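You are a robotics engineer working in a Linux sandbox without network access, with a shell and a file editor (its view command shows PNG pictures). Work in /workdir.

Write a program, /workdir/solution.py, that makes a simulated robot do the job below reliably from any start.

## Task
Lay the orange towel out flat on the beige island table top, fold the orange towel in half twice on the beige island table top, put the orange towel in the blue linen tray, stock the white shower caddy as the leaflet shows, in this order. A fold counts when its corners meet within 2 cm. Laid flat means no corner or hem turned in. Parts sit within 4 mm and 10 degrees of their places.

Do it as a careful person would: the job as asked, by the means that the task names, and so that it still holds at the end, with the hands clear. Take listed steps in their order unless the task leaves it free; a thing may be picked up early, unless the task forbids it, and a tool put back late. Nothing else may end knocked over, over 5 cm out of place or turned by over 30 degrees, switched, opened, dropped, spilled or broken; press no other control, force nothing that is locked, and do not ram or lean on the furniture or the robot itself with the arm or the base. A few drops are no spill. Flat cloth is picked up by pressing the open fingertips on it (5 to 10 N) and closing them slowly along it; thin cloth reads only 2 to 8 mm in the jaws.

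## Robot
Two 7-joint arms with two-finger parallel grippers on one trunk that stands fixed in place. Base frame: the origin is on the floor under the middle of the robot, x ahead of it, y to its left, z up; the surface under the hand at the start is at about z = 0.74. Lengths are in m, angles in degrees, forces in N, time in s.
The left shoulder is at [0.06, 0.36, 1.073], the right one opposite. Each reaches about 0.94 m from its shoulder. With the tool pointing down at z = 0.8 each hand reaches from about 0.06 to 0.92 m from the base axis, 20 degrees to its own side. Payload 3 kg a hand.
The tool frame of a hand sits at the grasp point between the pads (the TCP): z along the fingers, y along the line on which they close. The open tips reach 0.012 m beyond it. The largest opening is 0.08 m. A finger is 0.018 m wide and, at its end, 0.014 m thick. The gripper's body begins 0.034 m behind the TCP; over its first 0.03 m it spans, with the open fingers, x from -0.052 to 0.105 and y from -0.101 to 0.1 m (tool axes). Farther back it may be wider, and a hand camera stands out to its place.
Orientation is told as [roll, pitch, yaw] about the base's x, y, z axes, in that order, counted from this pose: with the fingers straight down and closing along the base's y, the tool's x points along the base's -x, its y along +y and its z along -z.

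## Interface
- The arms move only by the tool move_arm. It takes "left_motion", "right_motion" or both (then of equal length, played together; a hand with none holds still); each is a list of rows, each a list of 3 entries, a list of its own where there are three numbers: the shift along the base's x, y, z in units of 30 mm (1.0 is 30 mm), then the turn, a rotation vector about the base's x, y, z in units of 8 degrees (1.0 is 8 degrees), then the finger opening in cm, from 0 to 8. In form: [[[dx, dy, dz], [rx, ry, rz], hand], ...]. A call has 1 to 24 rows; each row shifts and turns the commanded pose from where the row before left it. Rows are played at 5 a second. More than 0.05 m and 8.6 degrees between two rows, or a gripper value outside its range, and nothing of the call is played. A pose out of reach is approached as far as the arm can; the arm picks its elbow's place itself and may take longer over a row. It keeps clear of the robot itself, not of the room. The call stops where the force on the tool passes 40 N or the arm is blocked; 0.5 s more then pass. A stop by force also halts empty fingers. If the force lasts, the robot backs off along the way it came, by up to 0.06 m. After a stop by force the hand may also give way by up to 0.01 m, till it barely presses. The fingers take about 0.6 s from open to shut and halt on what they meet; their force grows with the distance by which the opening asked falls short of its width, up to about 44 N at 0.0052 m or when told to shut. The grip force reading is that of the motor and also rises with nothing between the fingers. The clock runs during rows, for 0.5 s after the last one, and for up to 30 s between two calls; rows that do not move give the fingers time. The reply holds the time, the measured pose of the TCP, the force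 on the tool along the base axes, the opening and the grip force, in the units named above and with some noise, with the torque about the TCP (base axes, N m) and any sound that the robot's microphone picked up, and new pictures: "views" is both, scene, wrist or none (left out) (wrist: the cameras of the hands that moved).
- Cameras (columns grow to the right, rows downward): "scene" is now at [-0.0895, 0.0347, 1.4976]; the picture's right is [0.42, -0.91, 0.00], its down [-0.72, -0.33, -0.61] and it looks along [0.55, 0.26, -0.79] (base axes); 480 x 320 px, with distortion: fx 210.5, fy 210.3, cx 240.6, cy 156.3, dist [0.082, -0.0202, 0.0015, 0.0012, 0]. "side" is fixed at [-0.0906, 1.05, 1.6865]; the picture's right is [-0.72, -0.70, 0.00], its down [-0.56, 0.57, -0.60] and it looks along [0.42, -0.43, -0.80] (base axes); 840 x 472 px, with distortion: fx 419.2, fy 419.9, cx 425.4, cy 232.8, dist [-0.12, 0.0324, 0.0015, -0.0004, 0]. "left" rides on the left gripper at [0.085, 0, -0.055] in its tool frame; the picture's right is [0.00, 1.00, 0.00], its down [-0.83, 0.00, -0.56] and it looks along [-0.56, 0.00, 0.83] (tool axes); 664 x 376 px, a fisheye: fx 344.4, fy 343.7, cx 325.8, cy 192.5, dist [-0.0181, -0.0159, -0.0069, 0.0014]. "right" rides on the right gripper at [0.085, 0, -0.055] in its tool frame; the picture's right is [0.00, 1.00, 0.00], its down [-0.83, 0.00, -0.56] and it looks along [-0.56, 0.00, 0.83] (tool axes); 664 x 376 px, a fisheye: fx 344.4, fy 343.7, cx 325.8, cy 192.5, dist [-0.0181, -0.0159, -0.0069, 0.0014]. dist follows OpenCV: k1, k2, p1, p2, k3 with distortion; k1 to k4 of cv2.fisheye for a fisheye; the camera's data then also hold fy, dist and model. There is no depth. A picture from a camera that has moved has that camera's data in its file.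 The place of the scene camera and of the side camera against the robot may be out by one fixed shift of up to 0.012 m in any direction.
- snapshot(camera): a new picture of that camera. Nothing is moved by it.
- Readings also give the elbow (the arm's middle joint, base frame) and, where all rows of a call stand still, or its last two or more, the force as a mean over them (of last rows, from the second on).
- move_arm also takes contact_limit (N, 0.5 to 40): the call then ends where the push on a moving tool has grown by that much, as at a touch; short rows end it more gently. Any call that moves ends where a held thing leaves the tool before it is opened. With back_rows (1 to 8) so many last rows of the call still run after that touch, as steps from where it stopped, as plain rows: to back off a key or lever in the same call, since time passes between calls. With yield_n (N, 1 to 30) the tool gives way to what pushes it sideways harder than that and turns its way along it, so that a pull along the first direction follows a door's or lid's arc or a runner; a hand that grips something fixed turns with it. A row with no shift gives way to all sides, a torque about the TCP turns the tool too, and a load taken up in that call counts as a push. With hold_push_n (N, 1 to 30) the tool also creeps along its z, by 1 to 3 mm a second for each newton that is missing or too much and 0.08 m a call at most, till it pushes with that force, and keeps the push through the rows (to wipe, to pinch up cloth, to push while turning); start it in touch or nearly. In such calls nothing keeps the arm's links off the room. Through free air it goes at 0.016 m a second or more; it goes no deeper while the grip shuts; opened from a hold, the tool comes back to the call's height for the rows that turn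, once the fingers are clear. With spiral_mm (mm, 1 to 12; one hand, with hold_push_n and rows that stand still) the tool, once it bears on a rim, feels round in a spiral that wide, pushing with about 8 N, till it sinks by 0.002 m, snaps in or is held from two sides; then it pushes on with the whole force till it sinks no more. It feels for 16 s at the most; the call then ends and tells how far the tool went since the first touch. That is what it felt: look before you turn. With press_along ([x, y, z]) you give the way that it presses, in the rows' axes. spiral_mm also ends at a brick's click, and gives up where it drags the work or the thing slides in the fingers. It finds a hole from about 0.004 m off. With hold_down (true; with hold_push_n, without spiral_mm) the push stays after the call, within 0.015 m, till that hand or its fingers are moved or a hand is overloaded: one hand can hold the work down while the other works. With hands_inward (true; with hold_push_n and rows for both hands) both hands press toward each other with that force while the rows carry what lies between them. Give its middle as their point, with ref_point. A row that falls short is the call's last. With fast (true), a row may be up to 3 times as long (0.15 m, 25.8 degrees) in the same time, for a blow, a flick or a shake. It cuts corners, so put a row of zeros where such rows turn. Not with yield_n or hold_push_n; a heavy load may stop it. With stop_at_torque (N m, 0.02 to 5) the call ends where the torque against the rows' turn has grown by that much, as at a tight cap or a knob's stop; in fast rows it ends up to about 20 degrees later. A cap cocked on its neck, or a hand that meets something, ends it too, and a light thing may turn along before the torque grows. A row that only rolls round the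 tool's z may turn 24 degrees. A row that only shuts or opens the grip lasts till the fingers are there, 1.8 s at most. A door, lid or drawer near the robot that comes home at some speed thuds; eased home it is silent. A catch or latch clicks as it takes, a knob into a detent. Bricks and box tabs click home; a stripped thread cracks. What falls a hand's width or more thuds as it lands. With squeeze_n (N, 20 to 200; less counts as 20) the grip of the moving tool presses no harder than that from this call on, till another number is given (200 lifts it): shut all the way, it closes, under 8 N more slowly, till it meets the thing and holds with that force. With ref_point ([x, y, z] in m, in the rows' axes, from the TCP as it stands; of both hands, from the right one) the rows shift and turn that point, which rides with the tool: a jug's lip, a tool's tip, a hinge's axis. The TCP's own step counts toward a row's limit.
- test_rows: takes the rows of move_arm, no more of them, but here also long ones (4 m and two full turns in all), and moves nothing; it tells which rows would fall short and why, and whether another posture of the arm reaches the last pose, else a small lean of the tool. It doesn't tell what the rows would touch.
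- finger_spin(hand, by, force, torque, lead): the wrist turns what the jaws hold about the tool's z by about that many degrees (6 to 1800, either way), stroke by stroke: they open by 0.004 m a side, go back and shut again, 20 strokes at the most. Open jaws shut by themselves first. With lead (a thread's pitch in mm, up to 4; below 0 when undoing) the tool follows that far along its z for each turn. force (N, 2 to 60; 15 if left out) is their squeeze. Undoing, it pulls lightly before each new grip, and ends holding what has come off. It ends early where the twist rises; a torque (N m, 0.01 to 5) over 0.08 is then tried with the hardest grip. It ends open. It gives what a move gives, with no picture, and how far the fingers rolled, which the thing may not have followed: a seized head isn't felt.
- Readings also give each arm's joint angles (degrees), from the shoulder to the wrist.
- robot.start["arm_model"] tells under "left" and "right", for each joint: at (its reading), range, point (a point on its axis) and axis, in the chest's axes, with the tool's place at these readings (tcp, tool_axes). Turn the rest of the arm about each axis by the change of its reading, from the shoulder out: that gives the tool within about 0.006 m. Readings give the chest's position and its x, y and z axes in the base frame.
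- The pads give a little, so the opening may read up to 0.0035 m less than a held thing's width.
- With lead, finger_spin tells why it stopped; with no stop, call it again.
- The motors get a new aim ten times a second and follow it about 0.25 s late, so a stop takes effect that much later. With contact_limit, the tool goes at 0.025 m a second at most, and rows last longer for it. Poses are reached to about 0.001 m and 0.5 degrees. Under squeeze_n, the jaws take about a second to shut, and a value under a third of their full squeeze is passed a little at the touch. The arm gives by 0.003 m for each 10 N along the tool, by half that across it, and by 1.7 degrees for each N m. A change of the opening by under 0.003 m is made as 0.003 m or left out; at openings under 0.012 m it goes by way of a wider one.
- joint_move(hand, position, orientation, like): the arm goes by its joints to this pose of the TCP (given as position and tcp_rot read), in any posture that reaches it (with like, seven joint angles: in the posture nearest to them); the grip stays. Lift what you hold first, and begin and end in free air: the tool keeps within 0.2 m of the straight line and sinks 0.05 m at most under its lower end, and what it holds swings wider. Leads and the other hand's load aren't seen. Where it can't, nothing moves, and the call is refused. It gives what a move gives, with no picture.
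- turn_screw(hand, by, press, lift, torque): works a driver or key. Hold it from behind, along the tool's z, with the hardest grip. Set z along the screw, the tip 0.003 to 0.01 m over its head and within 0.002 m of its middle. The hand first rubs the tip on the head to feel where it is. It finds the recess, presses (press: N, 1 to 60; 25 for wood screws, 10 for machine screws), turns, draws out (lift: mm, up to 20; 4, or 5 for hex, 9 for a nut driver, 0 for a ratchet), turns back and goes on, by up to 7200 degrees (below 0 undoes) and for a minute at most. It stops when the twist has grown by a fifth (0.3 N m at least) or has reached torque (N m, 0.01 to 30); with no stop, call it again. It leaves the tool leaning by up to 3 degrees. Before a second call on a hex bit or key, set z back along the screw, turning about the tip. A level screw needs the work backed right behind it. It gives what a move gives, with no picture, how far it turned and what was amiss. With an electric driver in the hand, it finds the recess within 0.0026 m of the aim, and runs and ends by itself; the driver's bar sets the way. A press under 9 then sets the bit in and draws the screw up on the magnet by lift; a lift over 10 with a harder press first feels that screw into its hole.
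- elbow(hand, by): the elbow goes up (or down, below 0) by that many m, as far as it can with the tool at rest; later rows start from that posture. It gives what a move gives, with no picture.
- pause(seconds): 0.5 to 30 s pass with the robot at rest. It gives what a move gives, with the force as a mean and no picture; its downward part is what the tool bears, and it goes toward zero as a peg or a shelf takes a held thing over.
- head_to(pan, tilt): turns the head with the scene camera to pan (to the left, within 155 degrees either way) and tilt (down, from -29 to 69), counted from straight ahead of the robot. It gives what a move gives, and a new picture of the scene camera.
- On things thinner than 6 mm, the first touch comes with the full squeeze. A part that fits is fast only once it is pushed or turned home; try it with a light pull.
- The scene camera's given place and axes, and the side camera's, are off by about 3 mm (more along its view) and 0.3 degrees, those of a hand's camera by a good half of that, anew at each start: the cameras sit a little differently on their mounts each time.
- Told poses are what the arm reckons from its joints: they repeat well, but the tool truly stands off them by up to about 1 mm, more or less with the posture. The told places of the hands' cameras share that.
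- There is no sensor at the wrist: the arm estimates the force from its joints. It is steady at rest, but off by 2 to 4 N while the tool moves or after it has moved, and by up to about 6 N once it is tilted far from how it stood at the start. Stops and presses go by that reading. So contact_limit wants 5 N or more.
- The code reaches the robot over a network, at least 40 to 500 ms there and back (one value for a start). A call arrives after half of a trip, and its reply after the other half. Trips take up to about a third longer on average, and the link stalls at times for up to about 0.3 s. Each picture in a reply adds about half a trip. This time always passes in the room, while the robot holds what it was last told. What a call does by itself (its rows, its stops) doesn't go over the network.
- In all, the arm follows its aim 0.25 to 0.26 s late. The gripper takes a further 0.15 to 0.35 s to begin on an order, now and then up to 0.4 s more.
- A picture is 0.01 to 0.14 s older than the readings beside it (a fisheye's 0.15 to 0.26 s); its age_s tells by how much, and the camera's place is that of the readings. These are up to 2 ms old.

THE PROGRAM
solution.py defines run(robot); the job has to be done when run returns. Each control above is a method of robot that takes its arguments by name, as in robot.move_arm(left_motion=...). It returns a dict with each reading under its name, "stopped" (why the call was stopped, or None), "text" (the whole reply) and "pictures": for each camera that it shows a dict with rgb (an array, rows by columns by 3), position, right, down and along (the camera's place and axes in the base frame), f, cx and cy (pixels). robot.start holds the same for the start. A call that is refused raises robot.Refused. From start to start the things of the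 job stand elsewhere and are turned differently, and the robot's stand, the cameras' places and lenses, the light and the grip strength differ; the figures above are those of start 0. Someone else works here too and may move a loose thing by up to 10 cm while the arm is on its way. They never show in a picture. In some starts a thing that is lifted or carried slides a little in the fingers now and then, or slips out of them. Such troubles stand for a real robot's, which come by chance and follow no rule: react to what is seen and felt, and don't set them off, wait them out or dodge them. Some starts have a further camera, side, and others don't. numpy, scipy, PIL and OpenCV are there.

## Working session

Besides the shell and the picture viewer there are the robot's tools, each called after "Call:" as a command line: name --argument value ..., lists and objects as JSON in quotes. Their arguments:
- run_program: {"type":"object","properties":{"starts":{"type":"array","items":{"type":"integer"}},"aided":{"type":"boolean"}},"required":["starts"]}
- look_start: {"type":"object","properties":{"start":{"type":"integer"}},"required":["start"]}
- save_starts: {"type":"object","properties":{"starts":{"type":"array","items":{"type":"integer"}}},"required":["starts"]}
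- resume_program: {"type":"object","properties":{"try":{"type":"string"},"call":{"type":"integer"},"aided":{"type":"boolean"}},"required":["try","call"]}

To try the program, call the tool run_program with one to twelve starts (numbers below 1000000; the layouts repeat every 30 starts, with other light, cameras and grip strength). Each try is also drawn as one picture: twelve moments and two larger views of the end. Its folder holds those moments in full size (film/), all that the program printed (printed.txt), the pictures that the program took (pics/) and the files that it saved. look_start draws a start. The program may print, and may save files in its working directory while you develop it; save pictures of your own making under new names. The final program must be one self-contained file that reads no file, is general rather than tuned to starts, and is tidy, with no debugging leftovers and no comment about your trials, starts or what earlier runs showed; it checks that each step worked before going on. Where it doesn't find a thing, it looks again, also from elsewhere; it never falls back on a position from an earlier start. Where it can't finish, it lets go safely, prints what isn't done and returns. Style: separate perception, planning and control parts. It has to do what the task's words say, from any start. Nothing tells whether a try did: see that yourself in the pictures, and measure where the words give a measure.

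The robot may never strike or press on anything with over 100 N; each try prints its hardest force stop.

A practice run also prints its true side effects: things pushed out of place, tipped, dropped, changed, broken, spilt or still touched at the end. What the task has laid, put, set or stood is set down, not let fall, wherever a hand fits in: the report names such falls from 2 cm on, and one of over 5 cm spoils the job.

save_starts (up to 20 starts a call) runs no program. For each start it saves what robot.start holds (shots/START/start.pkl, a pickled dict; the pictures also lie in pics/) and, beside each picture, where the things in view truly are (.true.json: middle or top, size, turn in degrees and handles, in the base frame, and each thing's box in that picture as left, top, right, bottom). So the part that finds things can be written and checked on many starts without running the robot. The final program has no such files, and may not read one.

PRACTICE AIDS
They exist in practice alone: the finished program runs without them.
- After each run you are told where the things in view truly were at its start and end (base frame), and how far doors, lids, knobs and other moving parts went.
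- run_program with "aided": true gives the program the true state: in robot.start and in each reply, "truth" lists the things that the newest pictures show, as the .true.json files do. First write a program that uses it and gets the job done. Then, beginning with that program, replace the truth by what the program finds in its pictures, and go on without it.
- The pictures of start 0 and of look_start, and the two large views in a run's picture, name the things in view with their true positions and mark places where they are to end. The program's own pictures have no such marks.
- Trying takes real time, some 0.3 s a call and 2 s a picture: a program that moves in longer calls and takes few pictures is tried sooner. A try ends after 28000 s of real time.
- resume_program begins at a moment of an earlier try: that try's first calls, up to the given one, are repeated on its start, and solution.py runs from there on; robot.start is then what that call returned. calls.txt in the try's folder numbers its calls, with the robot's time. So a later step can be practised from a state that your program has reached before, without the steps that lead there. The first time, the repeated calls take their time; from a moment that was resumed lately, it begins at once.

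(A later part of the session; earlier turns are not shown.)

```bash
cd /workdir && cat src/c_stock.py
```

```text
# ---- Handling the items, which is the left hand's work -------------------------------------------------

Grasp = namedtuple("Grasp", "pose width cost")  # the pose is the tool's, in the item's frame
Goal = namedtuple("Goal", "pose cost")  # the pose is the item's
Transfer = namedtuple("Transfer", "cost item grasp pick drop goals")
TIGHTEST, ROOMY = 0.0025, 0.012
MOST_LEAN = 66.0
PICK_PLAY, DROP_PLAY = 0.012, 0.006


def surface(corners, spacing):
    """Points on the faces of a part that is given by its eight corners."""
    counts = [int(np.ceil(norm(np.diff(corners, axis=axis)).max() / spacing)) + 1 for axis in range(3)]
    shares = lattice(*(np.linspace(0, 1, count) for count in counts)).reshape(-1, 3)
    shares = shares[(shares % 1 == 0).any(1)]
    return np.column_stack([ndimage.map_coordinates(corners[..., axis], shares.T, order=1) for axis in range(3)])


FINGER_POINTS = np.vstack([surface(part, 0.005) for part in FINGER])
BODY_POINTS = np.vstack([WRIST, *(surface(part, 0.009) for part in HAND)])
PAD_POINTS = lattice(np.linspace(-0.008, 0.008, 7), [0.0], np.linspace(-0.006, 0.011, 7)).reshape(-1, 3)


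def hand_points(opening):
    return np.vstack([BODY_POINTS, *((FINGER_POINTS + Y * opening / 2) * (1, side, 1) for side in (-1, 1))])


def room(points, solids):
    """The least distance, up to ROOMY, that the points keep from the solids on their way straight down."""
    least, low, high = ROOMY, points.min(0), points.max(0)
    for solid in solids:
        extent = np.abs(solid.rotation) @ solid.half
        x0, y0, _ = solid.centre - extent - least
        x1, y1, z1 = solid.centre + extent + least
        if least < TIGHTEST or low[0] > x1 or high[0] < x0 or low[1] > y1 or high[1] < y0 or low[2] > z1:
            continue
        near = points[points[:, 2] < z1]
        near = near[(near[:, 0] > x0) & (near[:, 0] < x1) & (near[:, 1] > y0) & (near[:, 1] < y1)]
        for level in solid.centre[2] + extent[2] * np.array((0.0,) if solid.rotation[2, 2] > 0.999 else (0.0, 0.7)):
            near[:, 2] = np.maximum(near[:, 2], level)
            least = solid.distance(near).min(initial=least)
    return least


def effort(pose):
    """What a pose of the left hand costs; infinite where the hand leans too much or cannot get there."""
    lean = np.degrees(np.arccos(np.clip(-pose[1][2, 2], -1, 1)))
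    if lean > MOST_LEAN or abs(pose[1][2, 1]) > 0.33 or strain(LEFT, pose):
        return np.inf
    wound = twist(LEFT, pose)
    return np.inf if wound > MOST_TWIST - lean / 3 else (lean / 35) ** 2 + (wound / 100) ** 2 + 8 * abs(pose[1][2, 1])


@functools.cache
def grasps(item):
    """The ways of holding an item, but for its symmetries; they cost more the less of the pads bears on it."""
    top = item.height / 2
    if item.round:
        ways = [(item.parts[0], 0, pitch, Z * (top - depth)) for pitch in range(-30, 31, 15) for depth in (0.001, 0.003)]
        ways += [(item.parts[1], 0, side * pitch, X * side * 0.004 + Z * (top - depth))
                 for side in (-1, 1) for pitch in (38, 45, 52, 60, 90) for depth in (0.027, 0.031, 0.036, 0.042)]
    else:
        top -= item.bristles
        depths = (-0.003, -0.001, 0.002, 0.006, 0.012, 0.02)
        ways = [(item.parts[-1], 0, pitch, X * shift + Z * (top - depth))
                for pitch in range(-90, 91, 15) for shift in np.arange(-3, 4) * 0.008 for depth in depths]
        ways += [(item.parts[-1], 90, side * pitch, Y * side * shift + Z * (top - depth))
                 for side in (-1, 1) for pitch in (0, 30, 45, 52, 58, 64, 90) for shift in (0, 0.003, 0.006) for depth in depths[1:]]
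    found = []
    for part, yaw, pitch, place in ways:
        pose, width = (place, tool(yaw, pitch)), 2 * part.half[0 if yaw else 1]
        bearing = np.mean(part.distance(carried(PAD_POINTS, pose)) < 0)
        if bearing > 0.4 and clearance(carried(hand_points(width + 0.003), pose), item.parts).min() > 0.001:
            found.append(Grasp(pose, width, 12 * (1 - bearing) ** 2 + (norm(place[:2]) / 0.02) ** 2))
    return found


def best_pose(item, grasp, goals, play, solids, bound=np.inf, present=None):
    """The cheapest pose of the hand that has the item at one of the goals, with its cost; (inf, None) if none is."""
    options = []
    for goal, symmetry in itertools.product(goals, item.symmetries):
        pose = compose((goal.pose[0], goal.pose[1] @ symmetry), grasp.pose)
        if goal.cost < bound:
            change = 0 if present is None else np.sqrt(abs(3 - np.sum(present * pose[1])))
            options.append((goal.cost + effort(pose) + change, pose))
    best, points = (np.inf, None), hand_points(grasp.width + play)
    for cost, pose in sorted(options, key=lambda option: option[0]):
        if cost >= min(bound, best[0]):
            break
        gap = room(carried(points, pose), solids)
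        cost += ((ROOMY - gap) / 0.004) ** 2
        if gap >= TIGHTEST and cost < best[0]:
            best = cost, pose
    return best


class Stock:
    """What is known of the caddy, its board, the items and the free table round them."""

    def __init__(self, table, caddy, board, spots):
        self.table, self.caddy, self.board, self.spots = table, caddy, board, spots
        self.loose, self.seated = {}, []

    def poses(self):
        return self.loose | {item: seat(item, self.caddy) for item in self.seated}

    def things(self, but=None):
        return [caddy_solid(self.caddy)] + [solid for item, pose in self.poses().items() if item is not but
                                            for solid in item.solids(pose)]

    def obstacles(self, but=None):
        """The things, the table, the board, the tray, and the room behind the caddy where the leaflet stands."""
        table, tray = self.table, self.table.tray
        return [Solid(table.spot(1, 0, TABLE_Z - 0.1), (1, 2, 0.1)), self.board, *self.things(but),
                Solid(at_height(tray.middle, TABLE_Z), (*TRAY_SIZE / 2, 0.04), tray.rotation),
                Solid((self.caddy[0][0] + 0.7, table.lane, TABLE_Z), (0.5, 2, 0.22))]

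    def seats(self, item):
        """The item in its pocket, or so little above its seat that the pocket guides it there."""
        return [Goal(raised(seat(item, self.caddy), height), height / 0.003) for height in np.arange(0, 0.015, 0.002)]

    def free_spot(self, item, beyond=-np.inf):
        """The roomiest place on the bare table, to the left of a line, that is in easy reach."""
        places, radii = self.spots
        radii = np.minimum(radii, clearance(places, [self.board, *self.things(item)]))
        usable = np.nonzero((radii > 0.05) & (places[:, 1] > max(beyond, self.table.lane - 0.05)))[0]
        scores = [min(radii[index], 0.13) - 0.4 * abs(span(LEFT, (places[index], tool())) - 0.42) for index in usable]
        if not scores:
            raise Trouble("there is no free place on the table")
        return places[usable[np.argmax(scores)]]

    def places(self, item, upright, beyond=-np.inf):
        """The item on the bare table, upright or as it rests now; a block may be let go tilted a little."""
        rotation, spot = np.eye(3) if upright else levelled(item, self.loose[item][1]), self.free_spot(item, beyond)
        yaws = [0] if item.round and upright else range(0, 180 if upright else 360, 30)
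        tilts = (0, -8, 8) if upright and not item.round else (0,)
        goals = []
        for yaw, tilt in itertools.product(yaws, tilts):
            turned = turn(yaw * Z) @ turn(tilt * X) @ rotation
            lying_away = turned[:, 2] @ unit((spot - SHOULDERS[LEFT]) * (1, 1, 0))
            goals.append(Goal(resting(item, spot, turned, TABLE_Z), 1 + lying_away + abs(tilt) / 4))
        return goals

    def transfers(self, item, goals, bound=np.inf, among=None, present=None):
        """The cheapest ways of taking the item to one of the goals, the best first."""
        around, start, found = self.obstacles(item), [Goal(self.loose[item], 0.0)], []
        for grasp in among or sorted(grasps(item), key=lambda each: each.cost):
            pick_cost, pick = best_pose(item, grasp, start, PICK_PLAY, around, bound - grasp.cost, present)
            if pick is not None:
                drop_cost, drop = best_pose(item, grasp, goals, DROP_PLAY, around, bound - grasp.cost - pick_cost, pick[1])
                if drop is not None:
                    found.append(Transfer(grasp.cost + pick_cost + drop_cost, item, grasp, pick, drop, goals))
                    bound = min(bound, found[-1].cost + 2)
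        return sorted(found, key=lambda transfer: transfer.cost)

    def steps_to_seat(self, item):
        """Lists of transfers that help the item to its pocket: straight there, upright, into the open, or a neighbour away."""
        pose = self.loose[item]
        standing = is_upright(pose, 25)
        yield self.transfers(item, self.seats(item), np.inf if standing else 15)
        if not standing:
            yield self.transfers(item, self.places(item, upright=True))
        if norm((self.free_spot(item) - pose[0])[:2]) > 0.03:
            yield self.transfers(item, self.places(item, upright=False))
        yield from self.steps_to_clear(item)

    def steps_out_of_lane(self, item):
        beyond = self.table.lane + 0.3
        yield self.transfers(item, self.places(item, False, beyond))
        yield from self.steps_to_clear(item, beyond)

    def steps_to_clear(self, item, beyond=-np.inf):
        distances = {other: norm(pose[0] - self.loose[item][0]) for other, pose in self.loose.items() if other is not item}
        for other in sorted(distances, key=distances.get):
            if distances[other] < 0.16:
                yield self.transfers(other, self.places(other, False, beyond))

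    def in_lane(self):
        return [item for item, pose in self.loose.items() if carried(item.skin, pose)[:, 1].min() < self.table.lane + 0.225]

    def way_over(self, start, end, points, but=None):
        """Poses above the start and the end, at the least height at which the points pass everything."""
        solids, lowest = self.obstacles(but), max(start[0][2], end[0][2])
        for z in np.arange(lowest, lowest + 0.25, 0.01):
            ends = [(at_height(pose[0], z), pose[1]) for pose in (start, end)]
            path = rows_between(LEFT, *ends, rows_needed(LEFT, *ends, 0.015, 8))
            if all(room(carried(points, raised(pose, -0.01)), solids) >= ROOMY for pose in path):
                break
        return ends

    def lookout(self, item, pose, yaws, slant=35):
        """The pose from which the camera sees most of the item from close by."""
        def score(option):
            sights = carried(item.spots, pose), carried(CAMERA_PLACE, option)
            return in_sight(*sights, self.things(item)).mean() - 0.1 * min(effort(option), 99)

        options = (viewpoint(LEFT, pose[0], yaw, 0.19, slant) for yaw in yaws)
        return max((raised(option, max(0.0, 0.89 - option[0][2])) for option in options), key=score)
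```

```bash
cd /workdir && sed -n 1,330p src/b_see.py
```

```text
# ======================================================================================================
# Perception
# ======================================================================================================

# Colours as directions and least strengths in the plane (log red/green, log blue/green), counted from
# the table's own beige, so that neither brightness nor colour cast matters.
COLOURS = {"pink": (3, 78, 0.155), "purple": (56, 90, 0.45), "blue": (108, 152, 0.40), "green": (192, 228, 0.40),
           "yellow": (256, 287, 0.33), "orange": (289, 340, 0.30)}
BEIGE = np.array([0.06, -0.155])


class View:
    """A picture of a hand camera, with its geometry and its colours."""

    def __init__(self, picture, opening, mount=np.zeros(6), tone=None):
        self.rgb = np.asarray(picture["rgb"])
        u, _, vt = np.linalg.svd(np.array([picture["right"], picture["down"], picture["along"]], float))
        self.told = np.array(picture["position"], float), u @ vt
        self.focal = np.array([picture["f"], picture["fy"]])
        self.middle = np.array([picture["cx"], picture["cy"]])
        self.distortion = np.array(picture["dist"], float)
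        self.remount(mount)
        self.usable, self.masks = self._usable(opening), {}
        self._measure_colours(tone)

    def remount(self, mount):
        """Correct the camera's told pose by a shift and a turn in its own axes."""
        place, axes = self.told
        self.place, self.axes = place + mount[:3] @ axes, turn(mount[3:]).T @ axes

    def _stretch(self, angle):
        square = np.minimum(angle, 1.35) ** 2
        return 1 + square * np.polyval(self.distortion[::-1], square)

    def _pixels(self, local):
        off_axis = np.hypot(local[..., 0], local[..., 1]) + 1e-12
        angle = np.arctan2(off_axis, local[..., 2])
        return local[..., :2] * (angle * self._stretch(angle) / off_axis)[..., None] * self.focal + self.middle

    def project(self, points):
        return self._pixels((points - self.place) @ self.axes.T)

    def rays(self, pixels):
        flat = (pixels - self.middle) / self.focal
        radius = norm(flat) + 1e-12
        angle = radius
        for _ in range(8):
            angle = radius / self._stretch(angle)
        return np.concatenate([flat * (np.sin(angle) / radius)[..., None], np.cos(angle)[..., None]], -1) @ self.axes

    def on_level(self, pixels, z):
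        rays = self.rays(pixels)
        return self.place + rays * ((z - self.place[2]) / np.minimum(rays[..., 2], -1e-3))[..., None]

    def sample(self, image, points):
        """Values of a one-channel image where the points appear; 0 outside the picture."""
        pixels = self.project(points)
        return ndimage.map_coordinates(image, [pixels[..., 1], pixels[..., 0]], np.float32, order=1)

    def shows(self, points, solids=()):
        """Which points lie in the picture with neither the fingers nor one of the solids before them."""
        return (self.sample(self.usable, points) > 0.99) & in_sight(points, self.place, solids)

    def _usable(self, opening):
        """The part of the picture that is not taken by the lens's rim or the hand's own fingers."""
        height, width = self.rgb.shape[:2]
        columns, rows = np.meshgrid(np.arange(width), np.arange(height))
        usable = (norm((np.dstack([columns, rows]) - self.middle) / self.focal) < 1.0).astype(np.uint8)
        for side, section in itertools.product((-1, 1), FINGER):
            points = section.reshape(-1, 3) * (1, side, 1) + Y * side * opening / 2
            hull = cv2.convexHull(np.round(self._pixels((points - CAMERA_PLACE) @ CAMERA_AXES.T)).astype(np.int32))
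            cv2.fillConvexPoly(usable, hull, 0)
        return cv2.erode(usable, np.ones((11, 11), np.uint8), borderType=cv2.BORDER_CONSTANT, borderValue=0)

    def _measure_colours(self, tone):
        """Count the colours from the table's; where little of it shows, from the tone that it had before."""
        smooth = cv2.GaussianBlur(self.rgb.astype(np.float32), (0, 0), 0.8) + 3
        self.grey = self.rgb.astype(np.float32).mean(2)
        chroma = np.log(smooth[..., ::2] / smooth[..., 1:2])
        self.tone = tone or (BEIGE, 180.0)
        table = (norm(chroma - self.tone[0]) < (0.05 if tone else 0.09)) & (smooth[..., 1] > 110) & (self.usable > 0)
        if table.sum() > 20000:
            self.tone = np.median(chroma[table], 0), np.median(smooth[..., 1][table])
        self.chroma, self.light = chroma - self.tone[0], smooth[..., 1] / self.tone[1]
        self.strength = norm(self.chroma) * (smooth.max(2) > 35)
        self.hue = np.degrees(np.arctan2(self.chroma[..., 1], self.chroma[..., 0])) % 360

    def mask(self, colour):
        if colour not in self.masks:
            self.masks[colour] = self._mask(colour)
        return self.masks[colour]

    def _mask(self, colour):
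        low, high, least = COLOURS[colour]
        mask = ((self.hue > low) & (self.hue < high) & (self.strength > least)).astype(np.uint8) & self.usable
        if colour == "pink":
            mask &= (self.hue < 50) | (cv2.dilate(self.mask("purple"), np.ones((15, 15), np.uint8)) == 0)
        return cv2.morphologyEx(mask, cv2.MORPH_OPEN, np.ones((3, 3), np.uint8))

    def bare_table(self):
        return ((self.strength < 0.11) & (self.chroma[..., 1] < 0.06) & (self.light > 0.5)).astype(np.uint8) & self.usable

    def bare_board(self):
        return ((np.abs(self.hue - 152) < 22) & (np.abs(self.strength - 0.17) < 0.07) & (self.light > 0.4)) * self.usable


class Plan:
    """A level grid over the table, for laying pictures out as if seen from straight above."""

    def __init__(self, low, high, step, z):
        self.low, self.step = np.array(low[:2], float), step
        self.points = lattice(np.arange(low[0], high[0], step), np.arange(low[1], high[1], step), [z])[:, :, 0]

    def share(self, views, image_of):
        """For each cell: the share of the views seeing it that mark it, and the number that see it."""
        seen = sum(view.sample(view.usable, self.points) for view in views)
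        marked = sum(view.sample(image_of(view), self.points) for view in views)
        return marked / np.maximum(seen, 0.5), seen

    def place(self, cells):
        """Places of (column, row) pairs, the way OpenCV gives them."""
        return self.low + np.asarray(cells, float)[..., ::-1] * self.step

    def lookup(self, image, points):
        cells = (np.asarray(points)[..., :2] - self.low) / self.step
        return ndimage.map_coordinates(image.astype(np.float32), [cells[..., 0], cells[..., 1]], order=1)


# ---- The towel, the tray and the table's edge --------------------------------------------------------

Corner = namedtuple("Corner", "tip inward flaw")


def largest_patch(view, colour):
    """The pixels round the largest patch of a colour."""
    mask = view.mask(colour)
    if mask.sum() > 500:
        mask = mask & (view.strength > 0.45 * np.percentile(view.strength[mask > 0], 60))
    pixels = max(cv2.findContours(mask, cv2.RETR_EXTERNAL, cv2.CHAIN_APPROX_NONE)[0], key=cv2.contourArea, default=None)
    if pixels is None or cv2.contourArea(pixels) < 1200:
        raise Trouble(f"no large {colour} thing is in view")
    return pixels[:, 0]


class Outline:
    """The rim of the largest patch of a colour, laid on a level, as points 1 mm apart that run to the left."""

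    def __init__(self, view, colour, z):
        self.view, pixels = view, largest_patch(view, colour)
        points = view.on_level(ndimage.gaussian_filter1d(pixels.astype(float), 1.2, axis=0, mode="wrap"), z).clip(-2, 2)
        hidden = cv2.dilate(1 - view.usable, np.ones((7, 7), np.uint8))[pixels[:, 1], pixels[:, 0]]
        run = np.append(0, np.cumsum(norm(np.diff(points, axis=0))))
        marks = np.arange(0, run[-1], 0.001)
        self.points = np.column_stack([np.interp(marks, run, column) for column in points.T])
        self.hidden = np.interp(marks, run, hidden) > 0
        self.area = np.cross(self.points, np.roll(self.points, -1, 0))[:, 2].sum() / 2
        if self.area < 0:
            self.points, self.hidden, self.area = self.points[::-1], self.hidden[::-1], -self.area
        self.middle = (self.points.min(0) + self.points.max(0)) / 2

    def _opening(self, near, far):
        """At each point: the angle between the rim's chords from near to far mm on either side, and its bisector."""
        ahead, behind = (unit(np.roll(self.points, side * far, 0) - np.roll(self.points, side * near, 0)) for side in (-1, 1))
        return np.degrees(np.arctan2(np.cross(ahead, behind)[:, 2], (ahead * behind).sum(1))) % 360, ahead + behind

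    def corners(self):
        """The pointed places, those first that look most like a true corner of the cloth."""
        angles, inward = self._opening(0, 30)
        flaws = np.abs(self._opening(16, 36)[0] - 89) + np.abs(self._opening(4, 16)[0] - 96)
        pointed = (angles == ndimage.minimum_filter1d(angles, 60, mode="wrap")) & (angles < 150)
        pointed &= ~ndimage.maximum_filter1d(self.hidden, 30, mode="wrap")
        return [Corner(self.points[index], heading(inward[index]), flaws[index])
                for index in sorted(np.nonzero(pointed)[0], key=flaws.__getitem__)]


class Rectangle:
    """The rectangle whose sides follow an outline; its x is the axis nearest to the base's x."""

    def __init__(self, outline):
        angle = wrap(cv2.minAreaRect(outline.points[:, :2].astype(np.float32))[2], 90)
        for _ in range(3):
            self.rotation = turn(angle * Z)
            local = (outline.points @ self.rotation)[:, :2]
            low, high = local.min(0), local.max(0)
            self.extent = high - low
            shares = (local - (low + high) / 2) / self.extent
            sides, slopes = [], []
            for axis, sign in itertools.product((0, 1), (-1, 1)):
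                side = local[(sign * shares[:, axis] > 0.2) & (np.abs(shares[:, 1 - axis]) < 0.38)]
                if len(side) < 20:
                    raise Trouble("the outline is no rectangle")
                sides.append(np.median(side[:, axis]))
                slopes.append(np.polyfit(side[:, 1 - axis], side[:, axis], 1)[0] * (1 if axis else -1))
            angle += np.degrees(np.average(slopes, weights=np.repeat(self.extent[::-1] ** 2, 2)))
        self.yaw, sides = heading(self.rotation[:, 0]), np.reshape(sides, (2, 2))
        self.size = sides[:, 1] - sides[:, 0]
        self.middle = self.rotation @ at_height(sides.mean(1), outline.middle[2])
        self.corners = self.middle + np.array([at_height(self.size / 2 * signs, 0) for signs in
                                               ((-1, -1), (1, -1), (1, 1), (-1, 1))]) @ self.rotation.T
        self.corner_gaps = norm(self.corners[:, None] - outline.points).min(1)
        self.bulge = np.abs(Solid(self.middle, (*self.size / 2, 1), self.rotation).distance(outline.points)).max()
        self.whole = not outline.hidden.any()


def hanging_length(view, held):
    """How far the towel hangs down from the point where it is held, seen from its side."""
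    try:
        rays = view.rays(largest_patch(view, "orange").astype(float))
    except Trouble:
        return 0.25
    heights = view.place[2] + rays[:, 2] * abs(held[1] - view.place[1]) / np.maximum(np.abs(rays[:, 1]), 0.05)
    return float(np.clip(held[2] - heights.min(), 0.25, np.hypot(TOWEL_LENGTH, TOWEL_WIDTH) - 0.025))


def front_edge(view, tray):
    """The x at which the table begins, from the step from the dark floor to the beige top before the tray."""
    front = tray.corners[:, 0].min()
    plan = Plan((front - 0.16, tray.middle[1] - 0.05), (front - 0.008, tray.middle[1] + 0.3), 0.001, TABLE_Z)
    seen = view.sample(view.usable, plan.points) > 0.99
    rises = np.diff(view.sample(view.light, plan.points), axis=0) * (seen[1:] & seen[:-1])
    rises = ndimage.gaussian_filter1d(np.median(rises, 1), 1.5)
    if rises.max() < 0.02:
        raise Trouble("the table's front edge is not in view")
    return plan.points[rises.argmax(), 0, 0]


# ---- The items for the caddy -------------------------------------------------------------------------

def colour_patches(view, colour, distance=None):
    """The labels of the patches of a colour small enough to be (part of) an item, and the mask of the larger ones."""
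    _, labels, stats, centres = cv2.connectedComponentsWithStats(view.mask(colour))
    distance = distance or norm(view.on_level(centres, BOARD_Z + 0.03) - view.place)
    index = np.arange(len(stats), dtype=np.int32)
    large = (stats[:, 2:4].max(1) / view.focal[0] * distance > 0.16) & (index > 0)
    return (index * (~large & (stats[:, 4] >= 12))).take(labels), large.astype(np.uint8).take(labels)


class Silhouette:
    """An item's coloured part in one view, as planes through the camera that touch it all round.

    It is made of the patches that lie mostly within a margin of where the given points appear.
    """

    def __init__(self, view, item, points, margin):
        self.view, self.normals = view, np.empty((0, 3))
        distance = norm(points.mean(0) - view.place)
        labels, self.merged = colour_patches(view, item.colour, distance)
        self.mask = (labels > 0).astype(np.uint8)
        rows, columns = np.nonzero(self.mask)
        rays, index = view.rays(np.stack([columns, rows], -1).astype(float)), labels[rows, columns]
        close = (rays @ unit(points - view.place).T).max(1) > np.cos(margin / distance)
        rays = rays[(np.bincount(index, close) > 0.6 * np.bincount(index))[index]]
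        if len(rays) < 40:
            return
        ahead = unit(rays.mean(0))
        across = unit(np.cross(ahead, view.axes[1]))
        angles = np.radians(np.arange(0, 360, 10.0))[:, None]
        outward = np.cos(angles) * across + np.sin(angles) * np.cross(ahead, across)
        slopes = (rays / (rays @ ahead)[:, None] @ outward.T).max(0) + 0.2 / view.focal[0]
        self.normals = unit(outward - slopes[:, None] * ahead)


def fit_pose(item, pose, silhouettes, freedoms, others, spreads=(0.003, 0.0)):
    """Move a pose till the item's hull touches the planes of the silhouettes.

    Each row of freedoms is a shift and a turn by one standard deviation.  Returns the pose and the
    misfit, from 0 (all planes are touched) to 1.
    """
    amounts, moved, misfit = np.zeros(len(freedoms)), pose, 1.0
    for spread in spreads:
        hull = carried(item.hull, moved)
        hiding = [*others, *(part.placed(moved) for part in item.trim)]
        planes = []
        for silhouette in silhouettes:
            view = silhouette.view
            normals = silhouette.normals[view.shows(hull, hiding)[(hull @ silhouette.normals.T).argmax(0)]]
            noise = np.full(len(normals), 0.0002 + 0.8 * norm(moved[0] - view.place) / view.focal[0])
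            planes.append(np.column_stack([normals, normals @ view.place, noise]))
        planes = np.vstack(planes)
        if len(planes) < 8:
            return moved, 1.0
        normals, offsets, noise = planes[:, :3], planes[:, 3], planes[:, 4]
        for _ in range(6):
            arms = item.hull @ moved[1].T
            arms = arms[(arms @ normals.T).argmax(0)]
            gaps = ((arms + moved[0]) * normals).sum(1) - offsets
            slopes = np.hstack([normals, np.radians(np.cross(arms, normals))]) @ freedoms.T
            weights = 1 / (spread ** 2 + noise ** 2 + gaps ** 2)
            amounts -= np.linalg.solve(slopes.T * weights @ slopes + np.eye(len(amounts)),
                                       slopes.T @ (weights * gaps) + amounts)
            motion = amounts @ freedoms
            moved = pose[0] + motion[:3], turn(motion[3:]) @ pose[1]
        misfit = np.mean(gaps ** 2 / (gaps ** 2 + 4 * noise ** 2))
    return moved, misfit


def paint_misfit(item, pose, silhouettes, others):
    """Share of the item's visible surface that lacks the colour, or has it where the label should be."""
    spots, normals = carried(item.spots, pose), item.spot_normals @ pose[1].T
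    hiding = [*others, *(part.placed(pose) for part in item.trim)]
    wrong = []
    for silhouette in silhouettes:
        view = silhouette.view
        seen = ((unit(view.place - spots) * normals).sum(1) > 0.35) & view.shows(spots, hiding)
        seen &= view.sample(silhouette.merged, spots) < 0.5
        wrong.extend((view.sample(silhouette.mask, spots[seen]) > 0.5) != item.spot_tinted[seen])
    return np.mean(wrong) if wrong else 0.0


def bristle_texture(item, pose, views):
    """How strongly the brightness ripples along the strip where the bristles would be."""
    strip = lattice(np.arange(-0.026, 0.026, 0.0013), [0.0], item.height / 2 - np.array([0.003, 0.005, 0.007]))
    strip = carried(strip[:, 0], pose) + Z * 0.005
    ripples = [np.median(np.abs(np.diff(np.log(view.sample(view.grey, strip).mean(1) + 10), 2)))
               for view in views if view.shows(strip.reshape(-1, 3)).all()]
    return np.mean(ripples) if ripples else 0.0


def is_upright(pose, within=3.0):
    return pose[1][2, 2] > np.cos(np.radians(within))


def levelled(item, rotation):
    """The nearest rotation in which the item rests on level ground."""
    up = rotation[2]
    if item.round:
        level = Z if up[2] > 0.7 else unit(up * (1, 1, 0))
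    else:
        level = np.sign(up) * (np.abs(up) == np.abs(up).max())
    axis = np.cross(rotation @ level, Z)
```

```bash
cd /workdir && sed -n 330,580p src/b_see.py
```

```text
    axis = np.cross(rotation @ level, Z)
    return turn(unit(axis) * np.degrees(np.arcsin(norm(axis)))) @ rotation


def resting(item, place, rotation, ground):
    return at_height(place, ground + item.reach_down(rotation)), rotation


SLIDING = np.diag([0.03, 0.03, 0, 0, 0, 30])[[0, 1, 5]]
LEANING = np.diag([0.03, 0.03, 0.002, 10, 10, 30])
SINKING = np.diag([0.001, 0.001, 0.02, 1.5, 1.5, 1.0])
SLIPPING = np.diag([0.004, 0.0005, 0.004, 1.0, 6.0, 1.5])


def settle(item, pose, silhouettes, others, grounds):
    """The best fit with the item level on one of the grounds, or leaning on the board's edge."""
    rotation = levelled(item, pose[1])
    level, misfit = min((fit_pose(item, resting(item, pose[0], rotation, ground), silhouettes, SLIDING, others)
                         for ground in grounds), key=lambda fit: fit[1])
    leaning = fit_pose(item, level, silhouettes, LEANING, others)[0]
    leaning, leaning_misfit = fit_pose(item, resting(item, *leaning, TABLE_Z), silhouettes, LEANING, others)
    tilt = norm(turn_between(levelled(item, leaning[1]), leaning[1]))
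    proof = 0.06 if not item.round and abs(rotation[2, 1]) < 0.5 else 0.2
    return (leaning, leaning_misfit) if 5 < tilt < 35 and leaning_misfit < misfit - proof else (level, misfit)


def silhouettes_at(item, pose, views, margin=0.02):
    return [Silhouette(view, item, carried(item.spots[::3], pose), margin) for view in views]


def refine_item(item, pose, views, others):
    """The item's pose if the views, and the last one in particular, show it near the given one; else None."""
    silhouettes = silhouettes_at(item, pose, views)
    ground = pose[0][2] - item.reach_down(pose[1])
    found, misfit = settle(item, pose, silhouettes, others, (TABLE_Z, BOARD_Z) if ground < BOARD_Z + 0.002 else (ground,))
    sound = misfit < 0.45 and max(paint_misfit(item, found, some, others) for some in (silhouettes, silhouettes[-1:])) < 0.3
    return found if sound and norm(found[0] - pose[0]) < 0.02 else None


def has_left(item, pose, view, others):
    """Whether the view has the item's place in plain sight, and the item is not there."""
    spots = carried(item.spots[item.spot_tinted], pose)
    return view.shows(spots, others).mean() > 0.8 and view.sample(view.mask(item.colour), spots).mean() < 0.15


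def held_pose(item, pose, grip, view, others):
    """The pose of the item between the fingers, from about where it should be; None if it does not show there."""
    freedoms = np.hstack([SLIPPING[:, :3] @ grip[1].T, SLIPPING[:, 3:] @ grip[1].T])
    silhouettes = silhouettes_at(item, pose, [view], 0.025)
    found, misfit = fit_pose(item, pose, silhouettes, freedoms, others, (0.006, 0.002, 0.0))
    return found if misfit < 0.55 else None


def height_in_pocket(item, caddy, views, others):
    """How far the item stands above its seat; None if the views do not show it in its pocket."""
    home = seat(item, caddy)
    silhouettes = silhouettes_at(item, raised(home, 0.01), views)
    fits = [fit_pose(item, raised(home, height), silhouettes, SINKING, others) for height in (0.0, 0.015)]
    found, misfit = min(fits, key=lambda fit: fit[1] + paint_misfit(item, fit[0], silhouettes, others))
    return found[0][2] - home[0][2] if misfit < 0.6 and norm((found[0] - home[0])[:2]) < 0.005 else None


def likely_places(item, views, low, high):
    """The places that lie close to a patch of the item's colour in the most views."""
    points = lattice(np.arange(low[0], high[0], 0.008), np.arange(low[1], high[1], 0.008),
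                     np.arange(TABLE_Z + 0.012, BOARD_Z + item.height * 0.7, 0.01)).reshape(-1, 3)
    scores = np.zeros(len(points))
    for view in views:
        labels, large = colour_patches(view, item.colour)
        apart = view.sample(ndimage.distance_transform_edt(labels == 0), points) * norm(points - view.place) / view.focal[0]
        scores += view.sample(view.usable & (1 - large), points) * (np.exp(-(apart / 0.02) ** 2) - 0.25) * labels.any()
    places = []
    while len(places) < 3 and scores.max() > 1.0:
        near = norm(points - points[scores.argmax()]) < 0.06
        places.append(points[near & (scores > 0.8 * scores.max())].mean(0))
        scores[near] = 0
    return places


def find_item(item, views, low, high, others, grounds):
    """Search the region for an item in any of the ways in which it can rest; returns the misfit and the pose."""
    best = 0.75, None
    for place in likely_places(item, views, low, high):
        silhouettes = [Silhouette(view, item, place[None], item.height * 0.9) for view in views]
        if sum(len(silhouette.normals) > 0 for silhouette in silhouettes) < 2:
            continue
        fits = []
        for rest, ground in itertools.product(item.rests, grounds(place)[1:]):
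            for yaw in range(0, 180 if not item.round else 360 if rest[2, 2] < 0.5 else 1, 45):
                start = resting(item, place, turn(yaw * Z) @ rest, ground)
                pose, misfit = fit_pose(item, start, silhouettes, SLIDING, others, (0.012, 0.003))
                fits.append((misfit + paint_misfit(item, pose, silhouettes, others), pose))
        for _, start in sorted(fits, key=lambda fit: fit[0])[:3]:
            silhouettes = silhouettes_at(item, start, views)
            pose, misfit = settle(item, start, silhouettes, others, grounds(start[0]))
            misfit += paint_misfit(item, pose, silhouettes, others)
            if misfit < best[0]:
                best = misfit, pose if item.round else top_side_up(item, pose, views)
        if best[0] < 0.3:
            break
    return best


def find_items(items, views, low, high, caddy, fixed):
    """The poses of those items that show.  The poorly fitting ones are sought again, with the others hiding them."""
    def grounds(place):
        on_caddy = caddy_solid(caddy).distance(at_height(place, CADDY_TOP_Z)) < 0.015
        return (TABLE_Z, BOARD_Z) + (CADDY_TOP_Z - POCKET_DEPTH, CADDY_TOP_Z) * bool(on_caddy)

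    fits = {item: (np.inf, None) for item in items}
    for good_enough in (0.0, 0.3):
        for item in sorted(items, key=lambda each: fits[each][0]):
            if fits[item][0] > good_enough:
                others = [solid for other, (misfit, pose) in fits.items() if other is not item and misfit < 0.6
                          for solid in other.solids(pose)]
                fits[item] = find_item(item, views, low, high, fixed + others, grounds)
    return {item: pose for item, (_, pose) in fits.items() if pose is not None}


def top_side_up(item, pose, views):
    """Of the two poses that give a block the same silhouettes, the one with its top at the right end."""
    flipped = pose[0] - pose[1][:, 2] * item.bristles, pose[1] @ turn(180 * Y)
    if abs(pose[1][2, 2]) > 0.7:
        return pose if pose[1][2, 2] > 0 else flipped
    return max(pose, flipped, key=lambda either: bristle_texture(item, either, views) if item.bristles else 0)


# ---- The caddy ---------------------------------------------------------------------------------------

def caddy_rims():
    """Points on the edges of the caddy's top, in its frame, and at each the direction that leads off the top."""
    def box(middle, half, spacing, sense):
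        return [(middle + out * side * (out @ half) + along * shift, out * side * sense)
                for out, along in ((X, Y), (Y, X)) for side in (-1, 1)
                for shift in np.linspace(-1, 1, int(2 * along @ half / spacing)) * (along @ half - 0.005)]

    rims = box(np.zeros(3), CADDY_SIZE / 2, 0.011, 1)
    for item in ITEMS:
        middle, half = at_height(item.pocket, 0), at_height(item.size[1::-1] / 2 + POCKET_PLAY, 0)
        spokes = map(toward, range(0, 360, 15))
        rims += [(middle + spoke * half[0], -spoke) for spoke in spokes] if item.round else box(middle, half, 0.0055, -1)
    return np.swapaxes(rims, 0, 1)


RIM_POINTS, RIM_INWARD = caddy_rims()


def spot_caddy(views, low, high):
    """Rough pose of the caddy, by matching its white top and dark pockets; None if nothing matches."""
    plan = Plan(low, high, 0.003, CADDY_TOP_Z)
    whiteness = plan.share(views, lambda view: np.clip(view.light - 2 * view.strength, 0, 1.3) * view.usable)[0]
    cells = lattice(*[np.arange(-38, 39) * plan.step] * 2, [0.0])[:, :, 0]
    holes = [Solid(at_height(item.pocket, 0), (*(item.size[1::-1] / 2 + POCKET_PLAY), 1), round_=item.round)
             for item in ITEMS]
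    best = 0.45, None
    for yaw in range(-90, 91, 5):
        local = cells @ turn(yaw * Z)
        outside = Solid((0, 0, 0), (*CADDY_SIZE[:2] / 2, 1)).distance(local)
        white = (outside < 0) & (clearance(local, holes) > 0)
        template = np.where(outside < 0.006, white - white[outside < 0.006].mean(), 0).astype(np.float32)
        scores = cv2.matchTemplate(whiteness.astype(np.float32), template, cv2.TM_CCORR) / (template ** 2).sum()
        _, score, _, cell = cv2.minMaxLoc(scores)
        if score > best[0] * 0.5 and (best[1] is None or score > best[0]):
            best = score, (at_height(plan.place(np.array(cell) + 38), CADDY_TOP_Z), turn(yaw * Z))
    return best[1]


def find_board(views, caddy):
    """The board that the caddy stands on, square to it, as a solid."""
    plan = Plan((-0.32, -0.32), (0.32, 0.32), 0.002, 0.0)
    plan.points = carried(plan.points, (at_height(caddy[0], BOARD_Z), caddy[1]))
    votes = plan.share(views, View.bare_board)[0] - plan.share(views, View.bare_table)[0]
    votes[caddy_solid(caddy).distance(plan.points) < 0.005] = 1
    template = np.ones(np.round(BOARD_SIZE[:2] / plan.step).astype(int), np.float32)
    _, score, _, cell = cv2.minMaxLoc(cv2.matchTemplate(votes.astype(np.float32), template, cv2.TM_CCORR))
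    if score < 0.3 * template.size:
        raise Trouble("the board under the caddy does not show")
    middle = at_height(plan.place(cell) + (BOARD_SIZE[:2] - plan.step) / 2, BOARD_Z - BOARD_SIZE[2] / 2 - CADDY_TOP_Z)
    return Solid(middle, BOARD_SIZE / 2).placed(caddy)


def free_spots(views, low, high):
    """Places on the table, and how far from each the views show nothing but bare table."""
    plan = Plan(low, high, 0.005, TABLE_Z)
    share, seen = plan.share(views, View.bare_table)
    bare = np.pad(ndimage.median_filter((share * seen > 0.9) & (share > 0.3), 3), 1)
    radii = ndimage.distance_transform_edt(bare)[1:-1, 1:-1] * plan.step
    return plan.points[::4, ::4].reshape(-1, 3), radii[::4, ::4].ravel()


def rim_pixels(view, caddy, others, search):
    """Which rim points the view shows as a step from bright to dark, and the pixels of these steps."""
    points, inward = carried(RIM_POINTS, caddy), RIM_INWARD @ caddy[1].T
    step = 0.00025
    offsets = np.arange(-search - 0.001, search + 0.001, step)
    lines = points[:, None] + inward[:, None] * offsets[:, None]
    drops = -ndimage.gaussian_filter1d(view.sample(view.grey, lines), 0.0006 / step, axis=1, order=1, mode="nearest")
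    peak = drops[:, 4:-4].argmax(1) + 4
    before, top, after = (drops[np.arange(len(peak)), peak + shift] for shift in (-1, 0, 1))
    offset = offsets[peak] + step * np.clip(0.5 * (before - after) / np.minimum(before - 2 * top + after, -1e-6), -1, 1)
    found = points + inward * offset[:, None]
    good = (top > 2.0) & (top >= np.maximum(before, after)) & (view.sample(view.strength, found) < 0.3)
    for shift in (-0.002, 0.002):
        good &= view.shows(found + inward * shift, others)
    return np.nonzero(good)[0], view.project(found[good])


def rims_in_sight(view, caddy, others):
    return view.shows(carried(RIM_POINTS + RIM_INWARD * 0.002, caddy), others).sum()


def fit_caddy(caddy, views, others, mount, calibrate=False):
    """Refine the caddy's pose on its rims and, if asked, the camera's mount with it.

    Returns the pose and the mount, or None if the rims are not where they should be.
    """
    scale = np.array([0.02, 0.02, 10, 0.0003] + [0.0015] * 3 + [0.2] * 3)
    start, first_mount = caddy, mount

    def apply(amounts):
        change = np.pad(amounts, (0, 10 - len(amounts))) * scale
        for view in views:
            view.remount(first_mount + change[4:])
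        return (start[0] + at_height(change, 0), turn(change[2] * Z) @ start[1]), first_mount + change[4:], change[3]

    def gaps(amounts, rims):
        (middle, rotation), _, bloom = apply(amounts)
        return np.concatenate([(((view.on_level(pixels, middle[2]) - middle) @ rotation - RIM_POINTS[index])
                                * RIM_INWARD[index]).sum(1) - bloom for view, (index, pixels) in zip(views, rims)])

    def costs(amounts, rims, spread):
        return np.concatenate([np.arcsinh(gaps(amounts, rims) / spread), amounts])

    amounts = np.zeros(10 if calibrate else 4)
    for search, spread in ((0.007, 0.002), (0.003, 0.0007), (0.0015, 0.0004)):
        rims = [rim_pixels(view, caddy, others, search) for view in views]
        if sum(len(index) for index, _ in rims) < 20:
            break
        amounts = optimize.least_squares(costs, amounts, args=(rims, spread), diff_step=1e-4, max_nfev=15).x
        caddy, mount, _ = apply(amounts)
    else:
        expected = sum(rims_in_sight(view, caddy, others) for view in views)
        if (np.abs(gaps(amounts, rims)) < 0.0008).sum() > max(18, 0.45 * expected):
            return caddy, mount
    apply(amounts * 0)
    return None
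```

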